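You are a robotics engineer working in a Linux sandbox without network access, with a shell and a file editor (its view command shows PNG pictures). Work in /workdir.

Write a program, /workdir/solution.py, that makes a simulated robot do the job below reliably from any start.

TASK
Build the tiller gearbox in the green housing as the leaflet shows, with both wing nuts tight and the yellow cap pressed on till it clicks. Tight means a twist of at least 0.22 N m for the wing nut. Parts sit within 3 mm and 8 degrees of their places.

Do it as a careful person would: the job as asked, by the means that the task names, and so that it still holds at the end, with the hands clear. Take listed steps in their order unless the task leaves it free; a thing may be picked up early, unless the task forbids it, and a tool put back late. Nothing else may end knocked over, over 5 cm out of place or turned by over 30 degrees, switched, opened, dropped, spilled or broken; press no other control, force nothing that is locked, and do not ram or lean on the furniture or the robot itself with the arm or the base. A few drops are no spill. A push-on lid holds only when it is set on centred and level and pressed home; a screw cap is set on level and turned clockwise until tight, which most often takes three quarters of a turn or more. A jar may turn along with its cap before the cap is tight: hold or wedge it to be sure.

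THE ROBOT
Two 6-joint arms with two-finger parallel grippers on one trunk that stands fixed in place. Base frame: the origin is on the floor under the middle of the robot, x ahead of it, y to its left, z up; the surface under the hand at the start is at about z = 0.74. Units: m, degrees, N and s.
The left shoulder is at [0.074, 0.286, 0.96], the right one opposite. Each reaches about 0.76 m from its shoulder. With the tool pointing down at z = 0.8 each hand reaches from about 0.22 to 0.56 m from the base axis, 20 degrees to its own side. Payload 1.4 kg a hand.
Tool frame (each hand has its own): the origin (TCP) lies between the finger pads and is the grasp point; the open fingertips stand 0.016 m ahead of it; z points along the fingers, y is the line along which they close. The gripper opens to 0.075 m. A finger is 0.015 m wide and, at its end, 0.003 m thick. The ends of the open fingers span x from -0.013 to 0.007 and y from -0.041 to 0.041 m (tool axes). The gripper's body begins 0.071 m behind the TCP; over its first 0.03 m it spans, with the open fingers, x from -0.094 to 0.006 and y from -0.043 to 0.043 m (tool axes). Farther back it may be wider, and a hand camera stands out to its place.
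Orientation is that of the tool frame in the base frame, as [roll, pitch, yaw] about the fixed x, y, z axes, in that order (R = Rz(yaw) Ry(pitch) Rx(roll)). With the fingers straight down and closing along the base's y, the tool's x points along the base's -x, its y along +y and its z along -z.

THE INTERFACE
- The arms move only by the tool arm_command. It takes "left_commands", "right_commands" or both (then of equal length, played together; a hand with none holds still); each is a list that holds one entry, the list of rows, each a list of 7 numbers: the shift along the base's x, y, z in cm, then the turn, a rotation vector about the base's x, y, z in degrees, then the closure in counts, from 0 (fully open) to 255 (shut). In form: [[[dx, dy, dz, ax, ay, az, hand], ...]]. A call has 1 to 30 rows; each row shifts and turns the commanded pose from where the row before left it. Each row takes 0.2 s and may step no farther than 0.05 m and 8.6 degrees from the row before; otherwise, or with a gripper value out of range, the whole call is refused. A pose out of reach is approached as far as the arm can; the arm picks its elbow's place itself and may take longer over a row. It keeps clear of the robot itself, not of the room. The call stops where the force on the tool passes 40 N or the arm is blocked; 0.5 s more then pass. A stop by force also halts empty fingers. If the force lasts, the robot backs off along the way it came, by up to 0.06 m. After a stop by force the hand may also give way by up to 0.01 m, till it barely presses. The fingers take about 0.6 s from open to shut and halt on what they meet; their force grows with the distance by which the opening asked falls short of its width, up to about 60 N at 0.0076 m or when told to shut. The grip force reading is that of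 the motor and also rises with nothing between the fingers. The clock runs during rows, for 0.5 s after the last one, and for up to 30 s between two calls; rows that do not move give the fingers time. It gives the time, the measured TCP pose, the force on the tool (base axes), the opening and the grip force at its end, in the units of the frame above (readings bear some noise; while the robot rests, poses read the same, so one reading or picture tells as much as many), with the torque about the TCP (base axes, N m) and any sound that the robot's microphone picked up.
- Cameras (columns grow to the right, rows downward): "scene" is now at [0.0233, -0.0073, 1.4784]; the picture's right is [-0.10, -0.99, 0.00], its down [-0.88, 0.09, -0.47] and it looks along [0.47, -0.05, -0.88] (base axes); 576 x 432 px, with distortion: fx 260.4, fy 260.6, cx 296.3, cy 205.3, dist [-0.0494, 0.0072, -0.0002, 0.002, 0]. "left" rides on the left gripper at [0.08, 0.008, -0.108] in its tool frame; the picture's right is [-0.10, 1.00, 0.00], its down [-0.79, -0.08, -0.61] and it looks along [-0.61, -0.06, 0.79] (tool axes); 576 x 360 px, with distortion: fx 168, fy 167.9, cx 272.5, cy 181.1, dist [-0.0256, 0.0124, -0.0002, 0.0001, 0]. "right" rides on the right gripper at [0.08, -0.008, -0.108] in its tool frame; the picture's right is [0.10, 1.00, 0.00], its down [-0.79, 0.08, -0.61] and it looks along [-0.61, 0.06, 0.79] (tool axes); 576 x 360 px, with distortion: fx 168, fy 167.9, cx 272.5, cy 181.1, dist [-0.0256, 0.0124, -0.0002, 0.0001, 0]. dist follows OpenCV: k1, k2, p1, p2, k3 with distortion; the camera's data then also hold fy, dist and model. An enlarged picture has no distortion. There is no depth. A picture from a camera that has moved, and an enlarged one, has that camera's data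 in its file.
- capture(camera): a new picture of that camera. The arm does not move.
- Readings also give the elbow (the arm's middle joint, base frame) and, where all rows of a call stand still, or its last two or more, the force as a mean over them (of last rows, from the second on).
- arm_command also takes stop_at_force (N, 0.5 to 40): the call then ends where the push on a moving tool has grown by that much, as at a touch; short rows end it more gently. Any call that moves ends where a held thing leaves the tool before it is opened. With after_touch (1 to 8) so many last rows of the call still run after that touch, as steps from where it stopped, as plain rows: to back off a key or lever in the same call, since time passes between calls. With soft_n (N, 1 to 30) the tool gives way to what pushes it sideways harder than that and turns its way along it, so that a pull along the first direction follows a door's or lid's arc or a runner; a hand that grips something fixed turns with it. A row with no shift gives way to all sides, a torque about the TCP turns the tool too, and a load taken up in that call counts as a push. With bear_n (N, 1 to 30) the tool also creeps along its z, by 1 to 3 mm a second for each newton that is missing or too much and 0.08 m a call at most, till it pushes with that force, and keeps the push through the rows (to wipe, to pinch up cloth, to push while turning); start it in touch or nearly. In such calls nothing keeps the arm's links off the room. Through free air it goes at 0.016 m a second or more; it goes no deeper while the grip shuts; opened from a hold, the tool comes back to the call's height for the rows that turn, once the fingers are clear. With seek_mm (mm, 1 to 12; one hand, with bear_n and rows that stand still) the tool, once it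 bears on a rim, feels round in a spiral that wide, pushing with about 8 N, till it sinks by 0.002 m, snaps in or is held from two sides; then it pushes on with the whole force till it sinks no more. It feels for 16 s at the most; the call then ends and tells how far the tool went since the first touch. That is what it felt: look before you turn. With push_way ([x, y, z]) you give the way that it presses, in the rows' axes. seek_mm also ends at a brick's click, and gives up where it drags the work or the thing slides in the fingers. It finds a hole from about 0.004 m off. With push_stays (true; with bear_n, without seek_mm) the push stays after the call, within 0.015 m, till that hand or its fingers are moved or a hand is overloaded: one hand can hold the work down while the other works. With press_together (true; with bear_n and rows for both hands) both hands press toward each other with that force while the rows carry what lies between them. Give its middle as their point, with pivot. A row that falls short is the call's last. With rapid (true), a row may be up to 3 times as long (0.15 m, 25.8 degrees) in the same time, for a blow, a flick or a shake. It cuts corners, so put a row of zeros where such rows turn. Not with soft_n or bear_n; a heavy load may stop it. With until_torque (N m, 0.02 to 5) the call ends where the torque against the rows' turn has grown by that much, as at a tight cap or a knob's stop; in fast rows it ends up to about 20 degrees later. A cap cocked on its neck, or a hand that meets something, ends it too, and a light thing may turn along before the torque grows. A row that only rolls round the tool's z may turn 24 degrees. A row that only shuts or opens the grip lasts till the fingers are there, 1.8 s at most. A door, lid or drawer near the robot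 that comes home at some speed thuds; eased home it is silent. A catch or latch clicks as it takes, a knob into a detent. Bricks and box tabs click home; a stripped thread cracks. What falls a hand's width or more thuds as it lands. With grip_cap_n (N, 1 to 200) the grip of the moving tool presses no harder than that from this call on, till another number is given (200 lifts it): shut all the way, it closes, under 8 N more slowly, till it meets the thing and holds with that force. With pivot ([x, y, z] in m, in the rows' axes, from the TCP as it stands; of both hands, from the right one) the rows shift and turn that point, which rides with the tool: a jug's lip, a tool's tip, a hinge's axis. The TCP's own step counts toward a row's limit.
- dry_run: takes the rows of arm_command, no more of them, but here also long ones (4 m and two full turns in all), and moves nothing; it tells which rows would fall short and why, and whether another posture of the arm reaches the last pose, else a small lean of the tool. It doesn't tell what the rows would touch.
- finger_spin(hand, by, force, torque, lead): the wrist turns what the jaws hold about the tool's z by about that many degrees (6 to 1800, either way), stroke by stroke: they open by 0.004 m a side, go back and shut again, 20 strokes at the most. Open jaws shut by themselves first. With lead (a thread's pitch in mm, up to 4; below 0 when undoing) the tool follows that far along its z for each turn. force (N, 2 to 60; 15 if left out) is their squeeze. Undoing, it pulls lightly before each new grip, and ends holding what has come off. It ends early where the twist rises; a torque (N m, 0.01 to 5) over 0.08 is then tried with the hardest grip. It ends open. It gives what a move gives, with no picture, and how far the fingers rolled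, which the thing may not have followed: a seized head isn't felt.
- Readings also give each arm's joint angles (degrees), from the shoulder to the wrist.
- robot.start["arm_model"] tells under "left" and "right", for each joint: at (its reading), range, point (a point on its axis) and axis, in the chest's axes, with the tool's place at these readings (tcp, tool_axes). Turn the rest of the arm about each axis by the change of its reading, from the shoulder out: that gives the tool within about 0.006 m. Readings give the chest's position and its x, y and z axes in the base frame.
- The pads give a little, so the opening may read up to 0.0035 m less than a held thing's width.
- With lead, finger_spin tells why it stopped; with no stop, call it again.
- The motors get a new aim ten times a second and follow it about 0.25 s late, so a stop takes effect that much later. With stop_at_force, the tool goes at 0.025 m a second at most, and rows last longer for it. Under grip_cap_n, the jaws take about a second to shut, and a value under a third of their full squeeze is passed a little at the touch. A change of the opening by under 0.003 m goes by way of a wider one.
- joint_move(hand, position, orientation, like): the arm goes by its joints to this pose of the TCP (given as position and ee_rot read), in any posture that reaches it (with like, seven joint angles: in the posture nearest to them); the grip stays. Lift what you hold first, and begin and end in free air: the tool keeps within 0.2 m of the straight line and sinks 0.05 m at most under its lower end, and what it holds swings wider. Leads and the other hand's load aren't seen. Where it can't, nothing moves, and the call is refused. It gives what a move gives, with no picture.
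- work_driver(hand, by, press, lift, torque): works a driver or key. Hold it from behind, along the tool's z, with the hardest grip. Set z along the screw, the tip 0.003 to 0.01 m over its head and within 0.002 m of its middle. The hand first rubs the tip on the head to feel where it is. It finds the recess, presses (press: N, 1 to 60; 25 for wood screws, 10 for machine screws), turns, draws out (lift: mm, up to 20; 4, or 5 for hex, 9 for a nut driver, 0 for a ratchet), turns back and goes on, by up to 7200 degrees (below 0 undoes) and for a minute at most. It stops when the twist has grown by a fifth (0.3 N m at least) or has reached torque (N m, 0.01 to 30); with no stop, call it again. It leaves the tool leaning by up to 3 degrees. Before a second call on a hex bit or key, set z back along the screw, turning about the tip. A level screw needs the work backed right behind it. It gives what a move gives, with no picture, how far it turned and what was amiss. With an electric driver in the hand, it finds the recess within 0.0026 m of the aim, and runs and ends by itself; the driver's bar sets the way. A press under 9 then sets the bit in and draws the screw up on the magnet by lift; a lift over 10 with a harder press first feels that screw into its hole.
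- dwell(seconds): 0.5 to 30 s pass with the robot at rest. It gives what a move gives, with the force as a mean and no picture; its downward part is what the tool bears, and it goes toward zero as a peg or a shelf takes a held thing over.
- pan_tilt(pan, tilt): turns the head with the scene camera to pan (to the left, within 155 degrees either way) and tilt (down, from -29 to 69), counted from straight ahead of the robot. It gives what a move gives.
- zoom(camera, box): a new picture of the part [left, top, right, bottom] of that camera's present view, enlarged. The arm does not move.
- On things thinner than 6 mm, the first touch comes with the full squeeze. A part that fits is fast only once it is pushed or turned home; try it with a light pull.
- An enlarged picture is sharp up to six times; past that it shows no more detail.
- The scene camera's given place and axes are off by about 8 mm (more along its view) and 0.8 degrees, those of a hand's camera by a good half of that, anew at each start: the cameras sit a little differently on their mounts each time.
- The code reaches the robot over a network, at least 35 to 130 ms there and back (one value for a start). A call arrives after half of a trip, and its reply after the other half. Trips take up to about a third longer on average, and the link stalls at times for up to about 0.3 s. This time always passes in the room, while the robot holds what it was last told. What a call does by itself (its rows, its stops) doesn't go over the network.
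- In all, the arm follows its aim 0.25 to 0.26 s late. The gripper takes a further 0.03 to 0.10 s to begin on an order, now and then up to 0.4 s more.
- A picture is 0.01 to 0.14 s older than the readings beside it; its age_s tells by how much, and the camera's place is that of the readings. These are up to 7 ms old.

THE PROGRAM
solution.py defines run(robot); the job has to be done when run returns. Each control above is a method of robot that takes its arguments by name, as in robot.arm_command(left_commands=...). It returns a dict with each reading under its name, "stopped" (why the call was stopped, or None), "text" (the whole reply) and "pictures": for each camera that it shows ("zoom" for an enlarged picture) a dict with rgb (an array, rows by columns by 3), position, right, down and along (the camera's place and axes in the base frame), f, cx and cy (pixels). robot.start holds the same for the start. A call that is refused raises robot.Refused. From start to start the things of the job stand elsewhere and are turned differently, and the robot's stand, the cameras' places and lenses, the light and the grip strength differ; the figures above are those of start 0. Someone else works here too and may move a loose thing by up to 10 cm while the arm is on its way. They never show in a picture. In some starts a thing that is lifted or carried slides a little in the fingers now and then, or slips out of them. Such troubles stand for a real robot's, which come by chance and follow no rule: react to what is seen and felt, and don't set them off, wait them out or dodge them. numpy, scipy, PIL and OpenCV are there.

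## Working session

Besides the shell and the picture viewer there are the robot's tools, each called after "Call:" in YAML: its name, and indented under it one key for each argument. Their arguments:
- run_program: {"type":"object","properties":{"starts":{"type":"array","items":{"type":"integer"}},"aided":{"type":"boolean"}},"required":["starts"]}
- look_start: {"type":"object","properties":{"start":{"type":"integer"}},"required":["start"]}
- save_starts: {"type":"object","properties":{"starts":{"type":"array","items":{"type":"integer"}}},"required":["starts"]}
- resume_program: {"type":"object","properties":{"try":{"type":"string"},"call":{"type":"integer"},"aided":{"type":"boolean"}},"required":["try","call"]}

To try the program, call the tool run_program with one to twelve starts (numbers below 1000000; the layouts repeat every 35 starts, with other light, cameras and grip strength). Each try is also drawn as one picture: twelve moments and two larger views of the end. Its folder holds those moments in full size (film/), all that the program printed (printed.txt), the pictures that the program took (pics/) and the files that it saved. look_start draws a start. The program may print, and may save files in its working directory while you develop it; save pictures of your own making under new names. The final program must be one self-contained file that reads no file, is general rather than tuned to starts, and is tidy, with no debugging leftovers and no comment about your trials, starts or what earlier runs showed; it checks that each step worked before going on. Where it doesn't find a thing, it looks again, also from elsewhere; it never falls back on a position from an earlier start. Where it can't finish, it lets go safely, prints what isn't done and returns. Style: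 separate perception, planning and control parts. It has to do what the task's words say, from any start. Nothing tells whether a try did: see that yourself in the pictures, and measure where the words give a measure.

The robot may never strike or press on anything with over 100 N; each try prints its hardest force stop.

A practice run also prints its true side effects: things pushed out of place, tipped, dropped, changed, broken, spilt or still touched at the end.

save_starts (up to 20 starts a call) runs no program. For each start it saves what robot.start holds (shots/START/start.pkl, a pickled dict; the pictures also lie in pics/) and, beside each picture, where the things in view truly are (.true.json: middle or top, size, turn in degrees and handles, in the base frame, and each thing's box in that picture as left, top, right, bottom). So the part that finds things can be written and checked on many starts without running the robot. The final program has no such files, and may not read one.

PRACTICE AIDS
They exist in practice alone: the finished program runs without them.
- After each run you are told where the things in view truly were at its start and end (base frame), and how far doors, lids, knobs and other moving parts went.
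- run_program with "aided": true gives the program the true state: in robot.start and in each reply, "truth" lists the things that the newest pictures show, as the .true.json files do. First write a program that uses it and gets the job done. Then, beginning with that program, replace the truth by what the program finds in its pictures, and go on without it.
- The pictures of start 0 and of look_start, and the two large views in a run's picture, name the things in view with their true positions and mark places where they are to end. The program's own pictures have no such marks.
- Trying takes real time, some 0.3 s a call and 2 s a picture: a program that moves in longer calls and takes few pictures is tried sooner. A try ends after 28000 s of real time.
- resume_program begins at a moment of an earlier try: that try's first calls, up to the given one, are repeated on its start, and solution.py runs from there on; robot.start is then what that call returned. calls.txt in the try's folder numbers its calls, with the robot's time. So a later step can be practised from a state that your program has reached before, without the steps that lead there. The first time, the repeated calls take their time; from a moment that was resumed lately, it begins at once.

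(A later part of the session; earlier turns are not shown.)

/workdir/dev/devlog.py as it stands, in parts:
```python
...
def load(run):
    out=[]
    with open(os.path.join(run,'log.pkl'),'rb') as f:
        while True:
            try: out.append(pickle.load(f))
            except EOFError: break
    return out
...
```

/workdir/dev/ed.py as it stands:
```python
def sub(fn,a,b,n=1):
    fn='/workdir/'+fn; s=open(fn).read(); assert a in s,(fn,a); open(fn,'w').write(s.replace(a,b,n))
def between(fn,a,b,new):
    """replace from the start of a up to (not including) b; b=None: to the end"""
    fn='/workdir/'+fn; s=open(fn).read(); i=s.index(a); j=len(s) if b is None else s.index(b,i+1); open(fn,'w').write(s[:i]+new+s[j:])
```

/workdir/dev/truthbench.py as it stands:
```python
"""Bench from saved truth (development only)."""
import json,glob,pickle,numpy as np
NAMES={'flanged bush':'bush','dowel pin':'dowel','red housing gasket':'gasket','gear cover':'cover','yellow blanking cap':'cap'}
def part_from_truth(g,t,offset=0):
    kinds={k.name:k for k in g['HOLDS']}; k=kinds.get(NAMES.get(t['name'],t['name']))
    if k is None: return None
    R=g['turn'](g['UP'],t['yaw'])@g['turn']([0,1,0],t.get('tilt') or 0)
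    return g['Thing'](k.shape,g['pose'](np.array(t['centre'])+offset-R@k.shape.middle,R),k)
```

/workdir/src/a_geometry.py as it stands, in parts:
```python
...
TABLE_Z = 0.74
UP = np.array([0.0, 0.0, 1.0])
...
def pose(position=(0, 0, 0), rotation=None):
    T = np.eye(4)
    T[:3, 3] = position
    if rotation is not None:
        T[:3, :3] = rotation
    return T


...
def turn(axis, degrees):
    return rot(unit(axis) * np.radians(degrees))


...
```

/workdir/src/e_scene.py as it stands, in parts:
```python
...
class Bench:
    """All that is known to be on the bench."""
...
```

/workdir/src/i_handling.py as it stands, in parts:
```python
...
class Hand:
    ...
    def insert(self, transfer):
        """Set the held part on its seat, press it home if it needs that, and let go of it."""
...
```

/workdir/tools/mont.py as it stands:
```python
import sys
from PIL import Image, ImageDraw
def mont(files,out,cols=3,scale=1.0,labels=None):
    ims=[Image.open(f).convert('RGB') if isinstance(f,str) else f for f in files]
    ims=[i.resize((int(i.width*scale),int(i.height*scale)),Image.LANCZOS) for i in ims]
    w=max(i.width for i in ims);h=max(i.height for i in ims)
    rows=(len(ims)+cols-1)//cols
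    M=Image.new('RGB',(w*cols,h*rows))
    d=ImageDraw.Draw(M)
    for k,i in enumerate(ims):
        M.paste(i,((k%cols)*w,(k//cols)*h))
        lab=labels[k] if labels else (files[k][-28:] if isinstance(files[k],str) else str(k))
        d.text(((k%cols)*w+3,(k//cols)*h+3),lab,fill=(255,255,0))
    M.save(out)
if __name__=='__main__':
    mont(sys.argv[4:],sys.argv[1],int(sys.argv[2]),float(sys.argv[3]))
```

```bash
cd /workdir && (python3 dev/t3.py 20 21 22 23 24 25 26 27 > /tmp/t3a.txt 2>&1 &) ; (python3 dev/t3.py 28 29 30 31 32 33 34 > /tmp/t3b.txt 2>&1 &); ls runs/044_start21/pics | grep png | sed -n '60,135p' | tr '\n' ' '; sed -n 150,165p runs/044_start21/calls.txt
```

```text
132_zoom.png 133_zoom.png 138_zoom.png 145_zoom.png 147_zoom.png 148_zoom.png 154_zoom.png 155_zoom.png 162_zoom.png 165_zoom.png 171_zoom.png 173_zoom.png 174_zoom.png 180_zoom.png 181_zoom.png 188_zoom.png 190_zoom.png 195_zoom.png 197_zoom.png 198_zoom.png 204_zoom.png 205_zoom.png 211_zoom.png 213_zoom.png 218_zoom.png 221_zoom.png 222_zoom.png 224_zoom.png 225_zoom.png 229_zoom.png 230_zoom.png 241_zoom.png 242_zoom.png 244_zoom.png 245_zoom.png 247_zoom.png 248_zoom.png 250_zoom.png 251_zoom.png 252_zoom.png 253_zoom.png 254_zoom.png 255_zoom.png 256_zoom.png 257_zoom.png 258_zoom.png 259_zoom.png 260_zoom.png 261_zoom.png 262_zoom.png 263_zoom.png 264_zoom.png 265_zoom.png 266_zoom.png 269_zoom.png 271_zoom.png 272_zoom.png 273_zoom.png 274_zoom.png 275_zoom.png 276_zoom.png 277_zoom.png 278_zoom.png 279_zoom.png 280_zoom.png 281_zoom.png 282_zoom.png 283_zoom.png 284_zoom.png 285_zoom.png 286_zoom.png 287_zoom.png 291_zoom.png 293_zoom.png 296_zoom.png 299_zoom.png 150 232.9 s arm_command
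151 235.1 s arm_command
152 237.2 s arm_command
153 239.4 s arm_command
154 239.5 s zoom
155 239.6 s zoom
156 241.5 s arm_command
157 243.4 s arm_command
158 245.1 s arm_command
159 246.9 s arm_command
160 249.5 s arm_command
161 249.6 s zoom
162 252.1 s arm_command
163 252.1 s zoom
164 255.2 s arm_command
165 256.2 s arm_command
```

```bash
cd /workdir && rm -f view/* && cd runs/044_start21/pics && python3 /workdir/tools/mont.py /workdir/view/a.png 4 0.7 188_zoom.png 190_zoom.png 195_zoom.png 197_zoom.png 198_zoom.png 204_zoom.png 205_zoom.png 211_zoom.png 213_zoom.png 218_zoom.png 221_zoom.png 222_zoom.png 224_zoom.png 225_zoom.png 229_zoom.png 230_zoom.png 241_zoom.png 242_zoom.png 244_zoom.png 245_zoom.png
```

```text
(no output)
```

View /workdir/view/a.png

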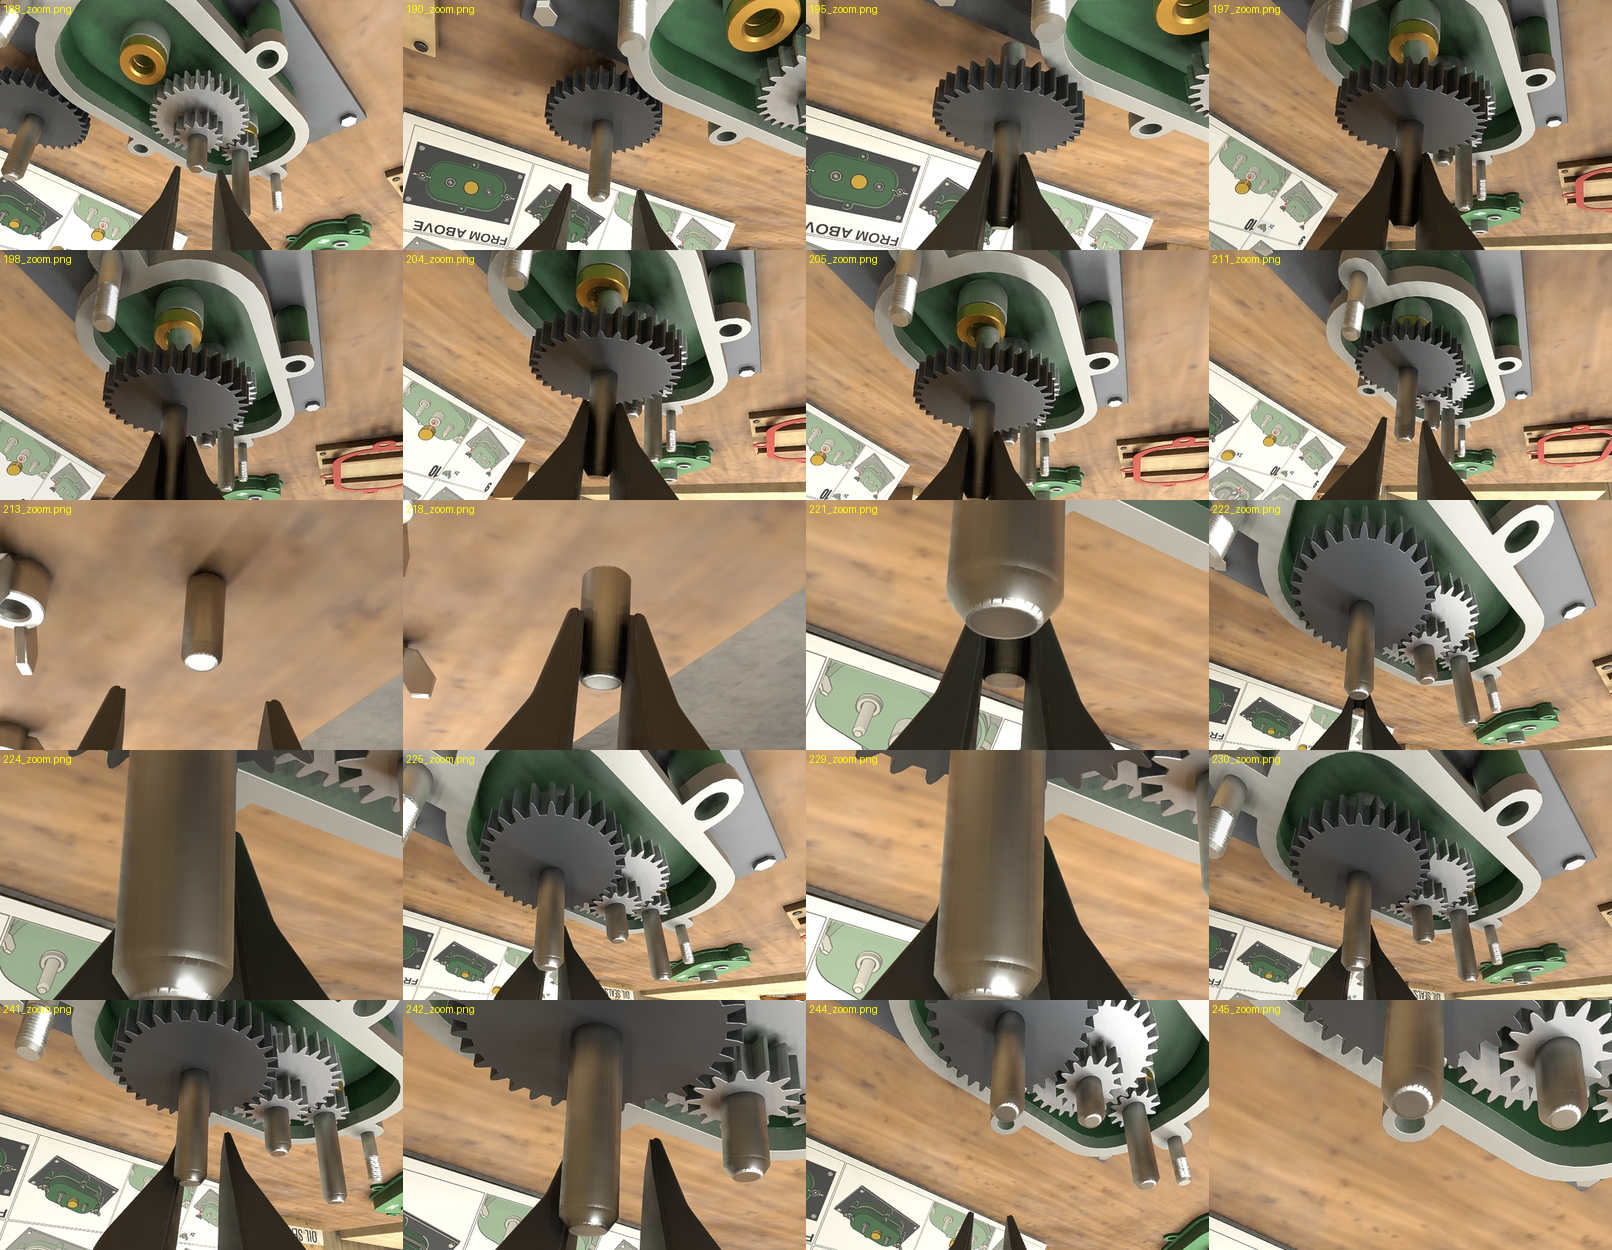

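```bash
cd /workdir && cat src/d_vision.py; cat /tmp/t3a.txt /tmp/t3b.txt
```

```text
# ======================================================================================
# Perception: fitting shapes to pictures
# ======================================================================================

class View:
    """An undistorted picture, the pose of its camera and its edges.

    mask: where edges count. wood: the table's tint in this camera; if it is given, fits also go by colour.
    """

    BINS = 8

    def __init__(self, picture, camera_pose=None, mask=None, wood=None):
        self.picture, self.rgb = picture, np.ascontiguousarray(picture["rgb"], np.uint8)
        self.f, self.centre = picture["f"], np.array([picture["cx"], picture["cy"]])
        self.size = np.array(self.rgb.shape[1::-1])
        self.pose = stated_pose(picture) if camera_pose is None else camera_pose
        self.mask, self.wood = np.ones(self.rgb.shape[:2], np.float32) if mask is None else mask, wood
        self.smooth = cv2.GaussianBlur(self.rgb.astype(np.float32), (0, 0), 0.9)
        tone = np.sqrt(self.smooth * (110 / max(np.median(self.smooth), 50)) + 12) * 22
        self.gx = cv2.Sobel(tone, cv2.CV_32F, 1, 0, scale=1 / 8) * self.mask[..., None]
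        self.gy = cv2.Sobel(tone, cv2.CV_32F, 0, 1, scale=1 / 8) * self.mask[..., None]
        self.blockers = []
        self._maps = {}

    def reduced(self, factor):
        """The same view with fewer pixels."""
        if factor < 1.3:
            return self
        if ("reduced", factor) not in self._maps:
            rgb, mask = (cv2.resize(a, None, fx=1 / factor, fy=1 / factor, interpolation=cv2.INTER_AREA) for a in (self.rgb, self.mask))
            cx, cy = (self.centre + 0.5) / factor - 0.5
            self._maps["reduced", factor] = View(dict(rgb=rgb, f=self.f / factor, cx=cx, cy=cy), self.pose, mask ** 2, self.wood)
        small = self._maps["reduced", factor]
        small.pose, small.blockers = self.pose, self.blockers
        return small

    def for_parts(self, things=()):
        """The same view for a search by edges and colour, without the edges of some known things."""
        mask = np.ones(self.rgb.shape[:2], np.uint8)
        for thing in things:
            _, pixels, normals = self.edges_of(thing.shape, thing.T, thing.T)
            along = normals[:, ::-1] * [1, -1] * 0.6 * thing.shape.step * self.scale_at(thing.middle)
            cv2.polylines(mask, np.round(np.stack([pixels - along, pixels + along], 1)).astype(np.int32), False, 0, 4)
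        view = View(self.picture, self.pose, cv2.GaussianBlur(mask.astype(np.float32), (0, 0), 1), self.picture["wood"])
        view.blockers = self.blockers
        return view

    @property
    def eye(self):
        return self.pose[:3, 3]

    def project(self, points):
        p = apply(inv(self.pose), points)
        return p[..., :2] / np.maximum(p[..., 2:], 1e-3) * self.f + self.centre

    def rays(self, pixels):
        d = (np.asarray(pixels, float) - self.centre) / self.f
        return np.concatenate([d, np.ones(d.shape[:-1] + (1,))], -1) @ self.pose[:3, :3].T

    def on_level(self, pixels, z):
        rays = self.rays(pixels)
        return self.eye + rays * ((z - self.eye[2]) / rays[..., 2:])

    def inside(self, pixels, margin=3):
        return np.all((pixels > margin) & (pixels < self.size - 1 - margin), axis=-1)

    def scale_at(self, point):
        """Pixels per metre."""
        return self.f / max(apply(inv(self.pose), point)[2], 0.02)

    def sees(self, points, but=None):
        """Which points lie in the picture and behind none of the known things."""
        seen = self.inside(self.project(points)) & (apply(inv(self.pose), points)[:, 2] > 0.02)
        if not seen.any():
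            return seen
        middle = points.mean(0)
        spread, sight = np.linalg.norm(points - middle, axis=1).max(), self.eye - middle
        for shape, T in self.blockers:
            offset = apply(T, shape.middle) - middle
            aside = np.linalg.norm(offset - sight * np.clip(offset @ sight / (sight @ sight), 0, 1))
            if T is not but and aside < spread + shape.reach and seen.any():
                back = inv(T)
                seen[seen] = ~shape.hides(apply(back, points[seen]), apply(back, self.eye))
        return seen

    def edges_of(self, shape, T, but=None, hidden=True):
        """Edge points of a posed shape, their pixels and normals; with hidden, less those behind other things."""
        points, tangents = shape.edges(apply(inv(T), self.eye))
        points, tangents = apply(T, points), tangents @ T[:3, :3].T
        seen = self.sees(points, but) if hidden else np.ones(len(points), bool)
        points, tangents = points[seen], tangents[seen]
        pixels = self.project(points)
        along = self.project(points + tangents * 0.1 * MM) - pixels
        along /= np.maximum(np.linalg.norm(along, axis=1, keepdims=True), 1e-9)
        return points, pixels, np.c_[-along[:, 1], along[:, 0]]

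    def paint(self, colour):
        """How clearly each pixel has a colour, from 0 to 1."""
        if colour not in self._maps:
            red, green = np.moveaxis(tint(self.smooth) - self.wood, -1, 0)
            shares = {"yellow": (green - 0.07) / 0.1, "red": (red - green - 0.12) / 0.15, "green": (green - red - 0.28) / 0.15,
                      "steel": np.minimum((-red - 0.08) / 0.12, (0.42 + red - green) / 0.08)}
            self._maps[colour] = shares[colour].clip(0, 1).astype(np.float32)
        return self._maps[colour]

    def painted(self, shape, T):
        """A factor for a fit's score that tells whether the colours are those of the shape."""
        points = [] if self.wood is None else shape.patches(T, self.eye)
        pixels = self.project(points[self.sees(points + 3 * MM * unit(self.eye - T[:3, 3]))]).astype(np.float32) if len(points) else []
        if len(pixels) < 3:
            return 1.0
        share = cv2.remap(self.paint(shape.colour), pixels[:, None], None, cv2.INTER_LINEAR).mean()
        factor = min(1.0, 0.15 + 1.4 * share if shape.colour == "red" else 0.55 + 0.75 * share)
        return factor * self.gleam(T) if shape is DOWEL.shape else factor

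    def gleam(self, T):
        """A factor above 1 for a dowel that shows the bright stripe which it has where it lies on its side."""
        axis, middle = T[:3, 2], apply(T, DOWEL.shape.middle)
        across, along = np.arange(-8, 8.1, 0.5), np.arange(-18, 19)
        grid = middle + MM * (across[:, None, None] * unit(np.cross(axis, middle - self.eye)) + along[:, None] * axis)
        blue = cv2.remap(self.smooth[..., 2], self.project(grid).astype(np.float32), None, cv2.INTER_LINEAR, None, cv2.BORDER_REPLICATE)
        stripe = blue[np.abs(across) < 4].max(0)
        around = max(np.median(blue[:4]), np.median(blue[-4:]), stripe[:3].min(), stripe[-3:].min(), 1)
        return 1 + 0.4 * np.clip(np.percentile(stripe[np.abs(along) < 8], 20) / around - 1.2, 0, 1)

    def edge_candidates(self, pixels, normals, span, keep=4):
        """Offsets along each normal at which an edge runs the right way, and how clear each one is."""
        offsets = np.arange(-span - 1, span + 2)
        tangents = np.c_[normals[:, 1], -normals[:, 0]]
        line = pixels[:, None] + offsets[None, :, None] * normals[:, None]
        gx = gy = 0
        for side in (-1.5, 0, 1.5):
            where = (line + side * tangents[:, None]).astype(np.float32)
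            gx = gx + cv2.remap(self.gx, where, None, cv2.INTER_LINEAR) / 3
            gy = gy + cv2.remap(self.gy, where, None, cv2.INTER_LINEAR) / 3
        nx, ny = normals[:, 0, None, None], normals[:, 1, None, None]
        across = np.linalg.norm(gx * nx + gy * ny, axis=2)
        along = np.linalg.norm(gx * ny - gy * nx, axis=2)
        before, here, after = across[:, :-2], across[:, 1:-1], across[:, 2:]
        peak = (here >= before) & (here > after)
        strength = np.where(peak, np.maximum(here - 1.5 * along[:, 1:-1], 0), 0)
        place = offsets[1:-1] + np.clip(0.5 * (after - before) / np.maximum(2 * here - before - after, 1e-6), -1, 1)
        best = np.argsort(-strength, axis=1)[:, :keep]
        return np.take_along_axis(place, best, 1), clearness(np.take_along_axis(strength, best, 1))

    def edge_map(self):
        """How clear an edge is at each pixel, and the direction across it."""
        if "edges" not in self._maps:
            xx, xy, yy = (self.gx ** 2).sum(2), (self.gx * self.gy).sum(2), (self.gy ** 2).sum(2)
            strength = np.sqrt(np.hypot(xx - yy, 2 * xy))
            ridge = np.maximum(strength - 0.75 * cv2.GaussianBlur(strength, (0, 0), 2.5), 0)
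            self._maps["edges"] = clearness(2.5 * ridge), 0.5 * np.arctan2(2 * xy, xx - yy)
        return self._maps["edges"]

    def direction_maps(self, shrink):
        """For each edge direction, how clearly such an edge passes near each pixel of the shrunk picture."""
        if shrink not in self._maps:
            clear, direction = self.edge_map()
            maps = []
            for k in range(self.BINS):
                agree = np.clip(2 * np.cos(2 * (direction - k * np.pi / self.BINS)) - 0.85, 0, 1)
                spread = cv2.dilate((clear * agree).astype(np.float32), np.ones((2 * (shrink // 2) + 1,) * 2))
                maps.append(cv2.GaussianBlur(spread, (0, 0), 0.55 * shrink)[::shrink, ::shrink])
            maps = np.array(maps)
            self._maps[shrink] = maps - np.array([cv2.blur(m, (11, 11)) for m in maps]) * 0.7
        return self._maps[shrink]

    def shift_scores(self, shape, T, pixels, normals, span, shrink):
        """How well a shape's edge points and colour match at each shift of up to span pixels, in steps of shrink."""
        maps, n = self.direction_maps(shrink), int(np.ceil(span / shrink))
        bins = np.round(np.arctan2(normals[:, 1], normals[:, 0]) / np.pi * self.BINS).astype(int) % self.BINS
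        scores = mean_round(maps, pixels / shrink, bins, n)
        if self.wood is not None:
            patches = self.project(shape.patches(T, self.eye))
            patches = patches[::1 + len(patches) // 80]
            scores += 0.25 * mean_round(self.paint(shape.colour)[None, ::shrink, ::shrink], patches / shrink, np.zeros(len(patches), int), n)
        return scores


def mean_round(maps, pixels, layers, n):
    """The mean of the squares that reach n pixels round each pixel, taken from its layer of the maps."""
    height, width = maps.shape[1:]
    total = np.zeros((2 * n + 1, 2 * n + 1), np.float32)
    for (u, v), k in zip(np.round(pixels).astype(int).tolist(), layers.tolist()):
        u0, u1, v0, v1 = max(u - n, 0), min(u + n + 1, width), max(v - n, 0), min(v + n + 1, height)
        if u0 < u1 and v0 < v1:
            total[v0 - v + n:v1 - v + n, u0 - u + n:u1 - u + n] += maps[k, v0:v1, u0:u1]
    return total / max(len(pixels), 8)


def tint(rgb):
    """The logarithms of red and of green over blue."""
    return np.log((rgb[..., :2] + 4.0) / (rgb[..., 2:] + 4.0))


def wood_tint(picture):
    """The tint of the table in a wide picture that shows it."""
    view = View(picture)
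    pixels = view.project([(x, y, TABLE_Z) for x in np.arange(0.2, 0.66, 0.01) for y in np.arange(-0.55, 0.5, 0.01)])
    u, v = pixels[view.inside(pixels)].astype(int).T
    tints = tint(view.smooth[v, u])
    return np.median(tints[tints[:, 0] > np.percentile(tints[:, 0], 85) - 0.15], axis=0)


def stated_pose(picture):
    u, _, vt = np.linalg.svd(np.c_[picture["right"], picture["down"], picture["along"]])
    return pose(picture["position"], u @ vt)


def clearness(strength):
    """Edge strength squashed to 0..1, with grain and wood pattern near 0."""
    excess = np.maximum(strength - 1.2, 0)
    return excess / (excess + 2.5)


def uncrowded(pixels):
    """A weight for each pixel, such that those that fall together count as one."""
    _, cell, count = np.unique(np.round(pixels / 2) @ [1, 4096], return_inverse=True, return_counts=True)
    return 1 / count[cell]


def share_found(normals, weights, found):
    """The share of the expected edges that were found; edges of one direction do not make up for those of another."""
    expected, met = (normals.T @ (normals * w[:, None]) for w in (weights, weights * found))
    return float(np.sqrt(max(np.linalg.det(met), 0) / (np.linalg.det(expected) + 1)))


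class Fit:
    """A pose found in pictures, the share of the expected edges that were there, and its covariance."""

    def __init__(self, T, score=0.0, count=0, doubt=np.eye(6)):
        self.T, self.score, self.count, self.doubt = T, score, count, doubt


def freedom(shift_mm, turn_degrees):
    """Expected error of a guessed pose: three shifts and three turns about the frame's axes."""
    return np.r_[np.broadcast_to(shift_mm, 3) * MM, np.radians(np.broadcast_to(turn_degrees, 3))]


def refine(views, shape, T, sigma, spans=(6, 3, 2), guess=None, but=None):
    """Move a posed shape until its edges lie on edges of the pictures; sigma ties it to the guess."""
    guess = T if guess is None else guess
    tie = np.diag(1 / sigma ** 2)
    score, count, information = 0.0, 0, tie
    for span in spans:
        middle = apply(T, shape.middle)
        rows, places, clears, shares, ways = [], [], [], [], []
        for view in views:
            points, pixels, normals = view.edges_of(shape, T, but)
            if len(points):
                place, clear = view.edge_candidates(pixels, normals, span)
                p = apply(inv(view.pose), points)
                slope = np.c_[normals, -(normals * p[:, :2]).sum(1) / p[:, 2]] * view.f / p[:, 2:]
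                slope = slope @ view.pose[:3, :3].T
                rows.append(np.c_[slope, np.cross(points - middle, slope)])
                places.append(place)
                clears.append(clear)
                shares.append(uncrowded(pixels))
                ways.append(normals)
        if sum(map(len, rows)) < 10:
            return Fit(T)
        J, place, clear = np.vstack(rows), np.vstack(places), np.vstack(clears)
        off = np.r_[middle - apply(guess, shape.middle), rotvec(T[:3, :3] @ guess[:3, :3].T)]
        step, index = np.zeros(6), np.arange(len(J))
        for width in np.geomspace(span * 0.7, max(span * 0.3, 0.8), 6):
            miss = place - (J @ step)[:, None]
            weights = clear / (1 + (miss / width) ** 2) ** 2
            best = weights.argmax(1)
            weight = weights[index, best] * 0.5 / width ** 2
            information = J.T @ (J * weight[:, None]) + tie
            step = np.linalg.solve(information, J.T @ (weight * place[index, best]) - tie @ off)
        miss = place - (J @ step)[:, None]
        found = np.max(clear * np.exp(-(miss / 1.3) ** 2), axis=1)
        score, count = share_found(np.vstack(ways), np.concatenate(shares), found), len(J)
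        T = shifted(turned_about(T, middle, rot(step[3:])), step[:3])
    return Fit(T, score * views[0].painted(shape, T), count, 16 * np.linalg.inv(information))


def shift_guesses(view, shape, T, within, keep=3, normal=None, most=250):
    """The best placements of a shape shifted by up to `within` in a plane, square to the view if none is given."""
    points, pixels, normals = view.edges_of(shape, T, hidden=False)
    if len(points) < 10:
        return []
    middle = points.mean(0)
    scale = view.scale_at(middle)
    shrink = int(np.clip(round(scale * 0.7 * MM), 1, 4))
    thin = max(1, len(points) // most)
    scores = view.shift_scores(shape, T, pixels[::thin], normals[::thin], within * scale, shrink)
    peaks = np.argwhere(scores == ndimage.maximum_filter(scores, 5))
    peaks = peaks[np.argsort(-scores[tuple(peaks.T)])[:keep]]
    normal = unit(middle - view.eye) if normal is None else normal
    guesses = []
    for v, u in peaks:
        ray = view.rays(view.project(middle) + (np.array([u, v]) - len(scores) // 2) * shrink)
        target = view.eye + ray * ((middle - view.eye) @ normal) / (ray @ normal)
        guesses.append((float(scores[v, u]), shifted(T, target - middle)))
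    return guesses


def locate(view, shape, guesses, within, sigma, keep=3, normal=None, but=None):
    """Search a picture for a shape round some guessed poses and return the best fit."""
    found = [g for T in guesses for g in shift_guesses(view, shape, T, within, keep, normal)]
    fits = [refine([view], shape, T, sigma, but=but) for _, T in sorted(found, key=lambda g: -g[0])[:keep]]
    return max(fits, key=lambda fit: fit.score * min(fit.count, 40), default=Fit(guesses[0]))
housing 0.30948356797358684 [0.522 0.02  0.74 ] [ 0.004 -0.011  0.   ]
20 [0.518 0.03 ] 17s bus:l1.0/5/5 bus:r2.8/25/25 bus:r10.4/45/45 inp:l1.1/10/10 dou:r8.6/50/50 out:r2.3/25/25 dow:l3.1/30/30 dow:r1.2/10/10 gas:l1.4/5/5 cov:l3.0/30/30 win:l11.8/40/40->[0.34 0.  ]t0(2s) win:l2.8/10/10s195h16 NONE-right wing nut cap:r4.6/30/30
housing 0.03762410865146126 [0.246 0.027 0.74 ] [-0.002  0.024  0.   ]
28 [0.248 0.003] 17s bus:r0.7/0/0 bus:r0.8/0/0 bus:r1.1/0/0 inp:l0.7/0/0 NONE-double gear out:r0.7/0/0 dow:r0.8/0/0 dow:r13.9/35/35->[ 0.39 -0.01]t0(5s) dow:l1.5/0/0 gas:l0.9/0/0 NONE-cover win:r2.9/15/15s195h16 NONE-right wing nut NONE-cap
```

```bash
cd /workdir && pkill -f t3.py; cat dev/truthbench.py; cat > /tmp/q3.py <<'E'
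import json,numpy as np
for s in range(35):
    things=[]
    for c in ('scene','left','right'):
        for t in json.load(open(f'/workdir/shots/{s}/pics/000_{c}.true.json'))['things']:
            if not any(t['name']==u['name'] and t.get('centre')==u.get('centre') for u in things): things.append(t)
    g=[t for t in things if 'gasket' in t['name']]
    H=np.array(g[0]['centre'][:2])+[0.12,-0.3] if g else None
    print(s,len(things),None if H is None else H.round(3), [ (t['name'][:12],t['centre'][:2]) for t in things if 'centre' in t and (t['centre'][0]>0.62 or t['centre'][0]<0.23) and 'cover' not in t['name']])
E
python3 /tmp/q3.py; python3 -c "
import json; print(json.load(open('/workdir/shots/20/pics/000_scene.true.json'))['things'][:2])"
```

```text
"""Bench from saved truth (development only)."""
import json,glob,pickle,numpy as np
NAMES={'flanged bush':'bush','dowel pin':'dowel','red housing gasket':'gasket','gear cover':'cover','yellow blanking cap':'cap'}
def part_from_truth(g,t,offset=0):
    kinds={k.name:k for k in g['HOLDS']}; k=kinds.get(NAMES.get(t['name'],t['name']))
    if k is None: return None
    R=g['turn'](g['UP'],t['yaw'])@g['turn']([0,1,0],t.get('tilt') or 0)
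    return g['Thing'](k.shape,g['pose'](np.array(t['centre'])+offset-R@k.shape.middle,R),k)
0 13 [ 0.42 -0.07] []
1 13 [0.47 0.08] []
2 12 [ 0.42 -0.02] []
3 14 [0.42 0.03] [('dowel pin', [0.227, 0.029]), ('dowel pin', [0.208, -0.032]), ('yellow blank', [0.646, -0.269]), ('gearbox leaf', [0.733, 0.053])]
4 12 [ 0.37 -0.07] [('flanged bush', [0.186, -0.138])]
5 13 [0.37 0.03] []
6 13 [ 0.42 -0.07] []
7 13 [ 0.37 -0.02] [('flanged bush', [0.22, 0.008]), ('flanged bush', [0.203, -0.325]), ('wing nut', [0.196, -0.045])]
8 12 [0.419 0.033] [('yellow blank', [0.637, -0.312])]
9 13 [ 0.419 -0.018] []
10 13 [ 0.47 -0.07] [('flanged bush', [0.67, -0.266]), ('dowel pin', [0.643, -0.038]), ('dowel pin', [0.649, -0.445])]
11 13 [0.47 0.03] [('flanged bush', [0.643, -0.168])]
12 14 [ 0.37 -0.07] [('dowel pin', [0.207, -0.325]), ('wing nut', [0.222, -0.052]), ('gearbox leaf', [0.673, -0.054])]
13 13 [0.52 0.08] [('flanged bush', [0.712, -0.296]), ('double gear', [0.649, 0.079]), ('dowel pin', [0.645, -0.032])]
14 13 [ 0.47 -0.12] [('input pinion', [0.63, -0.166])]
15 13 [0.42 0.08] []
16 13 [ 0.42 -0.07] [('flanged bush', [0.22, 0.04]), ('output gear', [0.678, -0.433]), ('wing nut', [0.221, -0.14])]
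17 13 [ 0.42 -0.12] [('flanged bush', [0.221, -0.323]), ('double gear', [0.634, -0.432])]
18 13 [ 0.42 -0.12] [('input pinion', [0.659, -0.458]), ('wing nut', [0.228, -0.332])]
19 14 [0.37 0.03] [('dowel pin', [0.208, -0.077]), ('wing nut', [0.173, 0.044]), ('gearbox leaf', [0.679, -0.039])]
20 13 [0.52 0.03] [('flanged bush', [0.717, -0.398]), ('double gear', [0.733, -0.299]), ('wing nut', [0.678, 0.228]), ('wing nut', [0.646, 0.005])]
21 13 [ 0.52 -0.02] [('yellow blank', [0.777, -0.417])]
22 13 [0.47 0.08] [('double gear', [0.676, -0.236])]
23 13 [ 0.42 -0.12] []
24 13 [ 0.37 -0.02] [('dowel pin', [0.202, -0.403]), ('wing nut', [0.2, -0.192])]
25 12 [0.47 0.08] [('input pinion', [0.692, -0.31])]
26 14 [ 0.37 -0.02] [('output gear', [0.644, -0.295]), ('wing nut', [0.204, -0.012]), ('gearbox leaf', [0.677, 0.006])]
27 13 [0.42 0.08] []
28 13 [0.47 0.03] [('yellow blank', [0.673, -0.265])]
29 13 [0.37 0.03] [('flanged bush', [0.198, -0.062]), ('flanged bush', [0.219, -0.407]), ('double gear', [0.206, -0.271]), ('wing nut', [0.187, 0.186])]
30 13 [0.42 0.03] [('dowel pin', [0.64, -0.349])]
31 14 [ 0.37 -0.02] [('input pinion', [0.193, -0.138]), ('gearbox leaf', [0.691, 0.03])]
32 12 [0.47 0.08] []
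33 13 [ 0.37 -0.07] [('wing nut', [0.208, -0.168]), ('wing nut', [0.197, -0.115])]
34 13 [0.52 0.03] [('double gear', [0.754, -0.338]), ('dowel pin', [0.659, -0.018])]
[{'name': 'flanged bush', 'centre': [0.519, -0.317, 0.76], 'size': [0.026, 0.025, 0.022], 'yaw': -64.0, 'tilt': 0, 'foot_top_z': [0.749, 0.77], 'box': [386, 179, 395, 189]}, {'name': 'flanged bush', 'centre': [0.717, -0.398, 0.751], 'size': [0.026, 0.025, 0.022], 'yaw': -39.0, 'tilt': 0, 'foot_top_z': [0.74, 0.761]}]
```

```bash
cd /workdir && cat > /tmp/e.py <<'E'
import sys; sys.path.insert(0,'/workdir/dev')
from ed import *
between('dev/t3.py',"    truth=json.load","    b.fixed+=",'''    truth=[]
    for c in ('scene','left','right'):
        for t in json.load(open(f'/workdir/shots/{s}/pics/000_{c}.true.json'))['things']:
            if not any(t['name']==u['name'] and t.get('centre')==u.get('centre') for u in truth): truth.append(t)
    xy=np.array([t for t in truth if 'gasket' in t['name']][0]['centre'][:2])+[0.12,-0.3]
    H=pose(np.r_[xy,TABLE_Z],turn(UP,-90)); b=Bench(H)
''')
E
python3 /tmp/e.py; (python3 dev/t3.py 20 21 22 23 24 25 26 27 > /tmp/t3a.txt 2>&1 &) ; (python3 dev/t3.py 28 29 30 31 32 33 34 > /tmp/t3b.txt 2>&1 &); sed -n 75,400p src/e_scene.py
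```

```text
def attitudes(kind, tilt):
    """The orientations to try for a part whose axis leans by tilt."""
    level = tilt in (0, 180)
    step = np.degrees((4.5 if kind.plain is kind.shape else 8) * MM / kind.shape.reach)
    headings = [0] if level else np.arange(0, 180 if kind is DOWEL and tilt == 90 else 360, step)
    spins = [0] if kind.period < 90 else np.arange(0, kind.period, step) if level else (70, 110) if tilt == 90 else [90]
    return [turn(UP, a) @ turn([0, 1, 0], tilt) @ turn(UP, spin) for a in headings for spin in spins]


def fit_part(views, kind, T, sigma, but=None, spans=(4, 3, 2)):
    """Refine a part's pose. Gears and lying nuts are tried at several turns, a dowel also beside its misleading gleam."""
    starts = [T]
    if kind is DOWEL:
        middle = apply(T, kind.shape.middle)
        side = unit(np.cross(T[:3, 2], middle - views[0].eye))
        starts += [shifted(turned_about(T, middle, turn(UP, a)), d * MM * side) for a in (-8, 8) for d in (-2.5, 0, 2.5)]
    elif kind.plain is not kind.shape:
        starts += [T @ spun(k * kind.period / 3) for k in (1, 2)]
    elif kind is NUT and abs(T[2, 2]) < 0.5:
        starts += [T @ spun(spin) for spin in (-20, -10, 10, 20)]
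    return max((refine(views, kind.shape, start, sigma, spans, but=but) for start in starts), key=lambda fit: fit.score)


def find_part(view, kind, guesses, within, sigma, but=None, keep=3, normal=UP):
    """Search a picture for a part round guessed poses: first in a coarse copy, then in full detail."""
    scale = view.scale_at(guesses[0][:3, 3]) * MM
    small = view.reduced(round(scale / (1.9 if kind.plain is kind.shape else 0.75), 1))
    fit = locate(small, kind.plain, guesses, within, sigma, keep, normal, but)
    if fit.score < 0.25 or small is view and kind is not DOWEL:
        return fit
    return fit_part([view], kind, fit.T, sigma, but, (int(np.clip(1.5 * view.f / small.f, 4, 8)), 3, 2))


def follow_part(view, kind, T, within, sigma):
    """Find a part that is at or near a known pose, and try it nearer and farther along the line of sight."""
    view = view.reduced(round(view.scale_at(T[:3, 3]) * MM / 4.2, 1))
    fit = fit_part([view], kind, T, sigma, spans=(8, 5, 3, 2))
    if fit.score < 0.58:
        fit = max(fit, find_part(view, kind, [T], within, sigma), key=lambda f: f.score)
    sight = unit(apply(fit.T, kind.shape.middle) - view.eye)
    others = [refine([view], kind.shape, shifted(fit.T, sight * d * MM), sigma, (2, 2), fit.T) for d in (-2.5, 2.5)]
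    return max([fit] + others, key=lambda f: f.score)


def find_large(view, kind, point, within):
    """Search a picture for the cover or the gasket round a point: level at first, and slanted if that fits badly."""
    sigma = freedom((10, 10, 2), (4, 4, 5))
    fit = locate(view, kind.shape, [pose(point, R) for R in attitudes(kind, 0)], within, sigma, keep=4, normal=UP)
    fit = max(fit, refine([view], kind.shape, fit.T @ spun(180), sigma), key=lambda f: f.score)
    for _ in range(2):
        if 0.12 < fit.score < 0.62:
            slants = [turn(turn(UP, way)[0], tilt) for way in range(0, 360, 45) for tilt in (7, 14, 24)]
            guesses = [pose(fit.T[:3, 3], R @ turn(UP, heading(fit.T[:3, 0]) + spin))
                       for R in slants for half in range(0, kind.period, 180) for spin in half + np.array([-5, 0, 5])]
            fit = max(fit, locate(view, kind.shape, guesses, 0.025, freedom(10, 8), keep=6, normal=UP), key=lambda f: f.score)
    return fit


def depth_blur(view, kind, T):
    """The line of sight to a part, scaled to how far off its distance may be, which a picture tells only by its size."""
    return (apply(T, kind.shape.middle) - view.eye) * 0.2 * MM / kind.shape.extent.max()


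def small_wheel(view, T):
    """The double gear's pose, turned so that it tells how the teeth of its small wheel stand."""
    fits = [refine([view], DOUBLE_TOP, T @ spun(spin), freedom((0.5, 0.5, 0.5), (1, 1, 6)), (4, 3, 2))
            for spin in np.arange(6) * 60 / 14]
    LOG("small wheel", [round(f.score, 2) for f in fits], fits[0].count)
    return max(fits, key=lambda f: f.score).T


class Bench:
    """All that is known to be on the bench."""

    FLAT = freedom((10, 10, 0.2), (0.1, 0.1, 3))

    def __init__(self, housing):
        self.housing = Thing(HOUSING, housing)
        self.fixed, self.parts, self.failures = [self.housing], [], []
        self.walls = [Thing(shape, housing @ pose(at)) for shape, at in
                      ((SIDE_WALL, (0.76, 0, 0)), (BACK_WALL, (0, 0.54, 0)), (STOCK, (0, 0.385, 0)))]

    @property
    def things(self):
        return self.fixed + self.parts

    @property
    def loose(self):
        return [part for part in self.parts if not part.seat]

    def assembly(self):
        """The housing with all that is built into it, in the housing's frame."""
        built = [(part.kind, inv(self.housing.T) @ part.T) for part in self.parts if part.seat]
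        return Group([(HOUSING, np.eye(4))] + [(kind.shape, T) for kind, T in built if kind in LARGE_KINDS],
                     [(kind.shape, T) for kind, T in built if kind not in LARGE_KINDS])

    def missing(self, kind):
        return kind.count - sum(part.kind is kind for part in self.parts)

    def forget(self, part):
        """Drop a part that was not where it was thought to be; what is seen there again is trusted less."""
        if part in self.parts:
            self.parts.remove(part)
            self.failures.append(part.middle)

    def filled(self, seat):
        return any(part.seat is seat for part in self.parts)

    def furnish(self, view, but=()):
        """Tell a view what may hide things in it."""
        view.blockers = [b for b in view.blockers if isinstance(b[0], Gripper)]
        view.blockers += [(thing.shape, thing.T) for thing in self.things if thing not in but]
        return view

    def on_bench(self, point):
        x, y = apply(inv(self.housing.T), point)[:2]
        return -0.56 < x < 0.62 and -0.3 < y < 0.28 and point[0] > (0.14 if abs(point[1]) < 0.44 else 0.21)

    def on_housing(self, part):
        return bool((np.abs(apply(inv(self.housing.T), part.middle)[:2]) < (STUD_X * MM + 0.012, 0.07)).all())

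    def hiding_places(self, finds, spots, thorough):
        """Where to look from close by: at doubtful finds, behind the housing, at some spots, and then all over."""
        behind = list(apply(self.housing.T, [(x, 0.07, 0.01) for x in (-0.07, 0.07)]))
        rows = [(x, y, TABLE_Z) for x in ((0.2, 0.37, 0.54, 0.68) if thorough else (0.2,)) for y in np.arange(0.25, -0.6, -0.2)]
        places = []
        for point in finds[:6] + behind + spots[:4] + list(np.array(rows)):
            if all(np.linalg.norm(point - other) > 0.07 for other in places):
                places.append(point)
        return places

    def rested(self, kind, T, view):
        """The pose slid along the line of sight until the part rests on something; None if it cannot be there."""
        points = apply(T, kind.skin)
        inward = (points.mean(0) - points) * [1, 1, 0]
        points += inward * np.minimum(2 * MM / np.linalg.norm(inward, axis=1, keepdims=True).clip(1e-6), 0.3)
        sight = view.eye - points.mean(0)
        for height in np.arange(0, 80, 1.5) * MM:
            shift = sight / sight[2] * (TABLE_Z + height - points[:, 2].min())
            if clearance(points + shift, self.things) > -1.2 * MM and view.sees(points + shift + 3 * MM * unit(sight)).mean() > 0.25:
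                on_leaflet = clearance(points + shift, [t for t in self.fixed if t.shape is LEAFLET], floor=0) < 4 * MM
                return None if on_leaflet else shifted(T, shift)
        return None

    def steady(self, kind, T):
        """Whether a part's middle lies over the points on which it rests."""
        points = apply(T, kind.skin)
        resting = points[clearance(points[:, None], self.things) < 0.8 * MM + 0.08 * kind.shape.reach] - apply(T, kind.shape.middle)
        sides = np.array([turn(UP, angle)[0] for angle in range(0, 360, 30)])
        return (resting @ sides.T).max(0, initial=-1).min() > -0.12 * kind.shape.reach

    def try_seed(self, view, kind, pixel, tilt):
        """The part of one kind that best explains a spot in a picture, or None."""
        (u, v), n = pixel.astype(int), int(0.016 * view.scale_at(view.on_level(pixel, TABLE_Z)))
        if view.paint(kind.shape.colour)[max(v - n, 0):v + n, max(u - n, 0):u + n].mean() < 0.008:
            return None
        guesses = []
        for R in attitudes(kind, tilt):
            height = -((kind.skin - kind.shape.middle) @ R[2]).min()
            guesses.append(pose(view.on_level(pixel, TABLE_Z + 4 * MM + height) - R @ kind.shape.middle, R))
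        lean = 1.5 if tilt in (0, 90, 180) else 10
        sigma = freedom((8, 8, 3), (lean, lean, 10))
        fit = find_part(view, kind, guesses, kind.shape.reach + 3 * MM, sigma, keep=3 if len(guesses) == 1 else 5)
        T = self.rested(kind, fit.T, view) if fit.score > 0.25 else None
        if T is None:
            return None
        fit = refine([view], kind.shape, T, sigma / 3, (3, 2))
        shown = fit.count / len(kind.shape.edges(apply(inv(fit.T), view.eye))[0])
        failures = sum(np.linalg.norm(place - apply(T, kind.shape.middle)) < 0.015 for place in self.failures)
        trust = min(1.0, 0.45 + shown) * (0.95 if tilt else 1) * (1 if self.steady(kind, T) else 0.7) * 0.8 ** failures
        return Thing(kind.shape, T, kind, fit.score * trust, view.eye)

    def open_seeds(self, views):
        """The unexplained spots on the bench, strongest first, each in the picture that shows it best."""
        found = []
        for view in views:
            for strength, pixel in seeds(self.furnish(view), self.things):
                point = view.on_level(pixel, TABLE_Z + 0.02)
                offsets = [np.abs(v.project(point) / v.size - 0.5).max() for v in views]
                if self.on_bench(point) and np.abs(pixel / view.size - 0.5).max() < max(min(offsets) + 0.01, 0.3):
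                    found.append((strength, view, pixel))
        return [seed[1:] for seed in sorted(found, key=lambda seed: -seed[0])]

    def mistaken(self, part):
        """Whether a find is a known part seen once more, or a dowel that is a stud, a bolt, or another part's bore or shaft."""
        def aside(points, through):
            return np.linalg.norm(np.cross(np.vstack(points) - part.eye, unit(through - part.eye)), axis=1).min()

        twins = [other.middle for other in self.parts if other.kind is part.kind and not other.overlaps(part)]
        if twins and aside(twins, part.middle) < 0.75 * part.shape.reach:
            return True
        decoys = [apply(self.housing.T, DECOYS)]
        decoys += [apply(other.T, np.linspace(0, other.shape.top, 15)[:, None] * UP) for other in self.parts if other.kind in SMALL_KINDS]
        return part.kind is DOWEL and min(aside(decoys, apply(part.T, z * UP)) for z in (0.012, 0.024)) < 6.5 * MM

    def add(self, part, share):
        """Take a missing part for real if it scores that share of a sure find and outweighs what it overlaps."""
        if part not in self.parts and part.score > share * part.kind.sure and self.missing(part.kind) > 0 and not self.mistaken(part):
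            rivals = [other for other in self.parts if other.overlaps(part)]
            if all(not other.seat and other.weight < 0.8 * part.weight for other in rivals):
                self.parts = [other for other in self.parts if other not in rivals] + [part]
        return part in self.parts

    def detect(self, views):
        """Add the small parts that the pictures clearly show, upright ones first; returns those that they may show."""
        doubtful, views = [], [self.furnish(view).for_parts([thing for thing in self.things if thing not in self.loose]) for view in views]
        for upright in (True, False):
            for view, pixel in self.open_seeds(views):
                spot = view.on_level(pixel, TABLE_Z + 0.012)
                if any(clearance(spot[None], [part], floor=0) < 4 * MM for part in self.loose if part.kind in SMALL_KINDS):
                    continue
                found = [self.try_seed(self.furnish(view), kind, pixel, tilt) for kind in SMALL_KINDS
                         if self.missing(kind) > 0 for tilt in ((0,) if upright else kind.tilts + kind.slants)]
                found = sorted(filter(None, found), key=lambda part: -part.weight)
                if found and not self.add(found[0], 1):
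                    doubtful += [part for part in found if part.score > 0.65 * part.kind.sure]
        return sorted((part for part in doubtful if not self.mistaken(part)), key=lambda part: -part.weight)

    def confirm(self, view, doubtful):
        """Score doubtful finds anew by a picture from another side, and add those that it bears out."""
        view = self.furnish(view).for_parts([thing for thing in self.things if thing not in self.loose])
        for part in doubtful:
            if self.missing(part.kind) > 0 and part not in self.parts and view.sees(part.middle[None] + 0.01 * UP)[0]:
                fit = follow_part(view, part.kind, part.T, 0.012, freedom(5, 3))
                LOG("confirm", part.kind.name, part.middle, "t%.0f %.2f %.2f" % (part.tilt, part.score, fit.score))
                part.score = 0.6 * (part.score + min(fit.score, 1.3 * part.score))
        for part in sorted(doubtful, key=lambda part: -part.weight):
            self.add(part, 1)

    def detect_large(self, views, kind):
        """Add the cover or the gasket: it is looked for beside the rack first, and then all over the pictures."""
        near = apply(self.housing.T, (-0.3, -0.12 if kind is GASKET else 0.12, 0.017 if kind is GASKET else 0))
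        searches = [(views[0], near, 0.13)] + [(view, view.on_level(view.size / 2, near[2]), 0.33) for view in views]
        for view, point, within in searches:
            view = self.furnish(view).for_parts()
            fit = find_large(view, kind, point, within)
            T = self.rested(kind, fit.T, view) if fit.score > 0.45 and fit.count > 150 else None
            if T is not None:
                return self.parts.append(Thing(kind.shape, T, kind, fit.score, view.eye))


class Survey:
    """Finds out with the scene camera what is on the bench."""

    TILES = [(x, y, TABLE_Z + 0.01) for x in (0.25, 0.44, 0.65) for y in (0.44, 0.21, -0.02, -0.25, -0.48)]

    def __init__(self, head):
        self.head = head
        self.bench = bench = Bench(self.find_housing())
        housing, (left, right) = bench.housing.T, self.wide_views()
        for shape, view, at in ((BOARD, right, (0.286, -0.015, 0)), (RACK, left, (-0.3, -0.12, 0))):
            fit = locate(view, shape, [housing @ pose(at) @ spun(a) for a in (-3, 0, 3)], 0.12, bench.FLAT, normal=UP)
            bench.fixed += [Thing(shape, fit.T)] if fit.score > 0.3 else []
        leaning = pose(rotation=turn([1, 0, 0], 62)) @ pose((0, 0.148, 0))
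        guesses = [housing @ pose((0, 0.24, 0), turn(UP, a)) @ leaning for a in range(-12, 13, 2)]
        view = head.look(apply(housing, (0, 0.25, 0.1)), 0.42)
        fit = locate(view, LEAFLET, guesses, 0.25, freedom((10, 10, 1), (2, 2, 3)), normal=UP)
        LOG("housing", housing[:3, 3], "%.1f" % heading(housing[:3, 0]), "leaflet %.2f" % fit.score, apply(inv(housing), fit.T[:3, 3]), len(bench.fixed))
        bench.fixed += [Thing(LEAFLET, fit.T if fit.score > 0.5 else guesses[6]), Thing(ROBOT, pose(TABLE_Z * UP))]

    def find_housing(self):
        for y in (0, 0.2, -0.2):
            middle = np.array([0.43, y, TABLE_Z])
            guesses = [pose(middle, turn(UP, a - 90)) for a in (-8, -4, 0, 4, 8)]
            fit = locate(self.head.look(middle, 0.3), HOUSING, guesses, 0.2, freedom(10, 2), normal=UP)
            fit = refine([self.head.look(fit.T[:3, 3] + 0.02 * UP, 0.15)], HOUSING, fit.T, freedom(10, 2), (10, 6, 3, 2))
            if fit.score > 0.5:
                return self.head.level(fit.T)
        raise Trouble("the housing is not in sight")

    def wide_views(self):
        return [self.head.look(apply(self.bench.housing.T, (x, 0, 0.01)), 0.36) for x in (-0.25, 0.25)]

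    def look_round(self):
        """Find anew the parts that are not on the housing; returns doubtful finds, and spots that nothing explains."""
        bench = self.bench
        before, bench.parts = bench.loose, [part for part in bench.parts if part.seat or bench.on_housing(part)]
        wide = self.wide_views() if bench.missing(COVER) else []
        for kind in LARGE_KINDS:
            if wide and bench.missing(kind):
                bench.detect_large(wide, kind)
        tiles = [self.head.look(point, 0.16) for point in self.TILES]
        doubtful = bench.detect(tiles)
        for part in before:
            bench.add(part, 0.65)
        return doubtful, [view.on_level(pixel, TABLE_Z + 0.01) for view, pixel in bench.open_seeds(tiles)]
```

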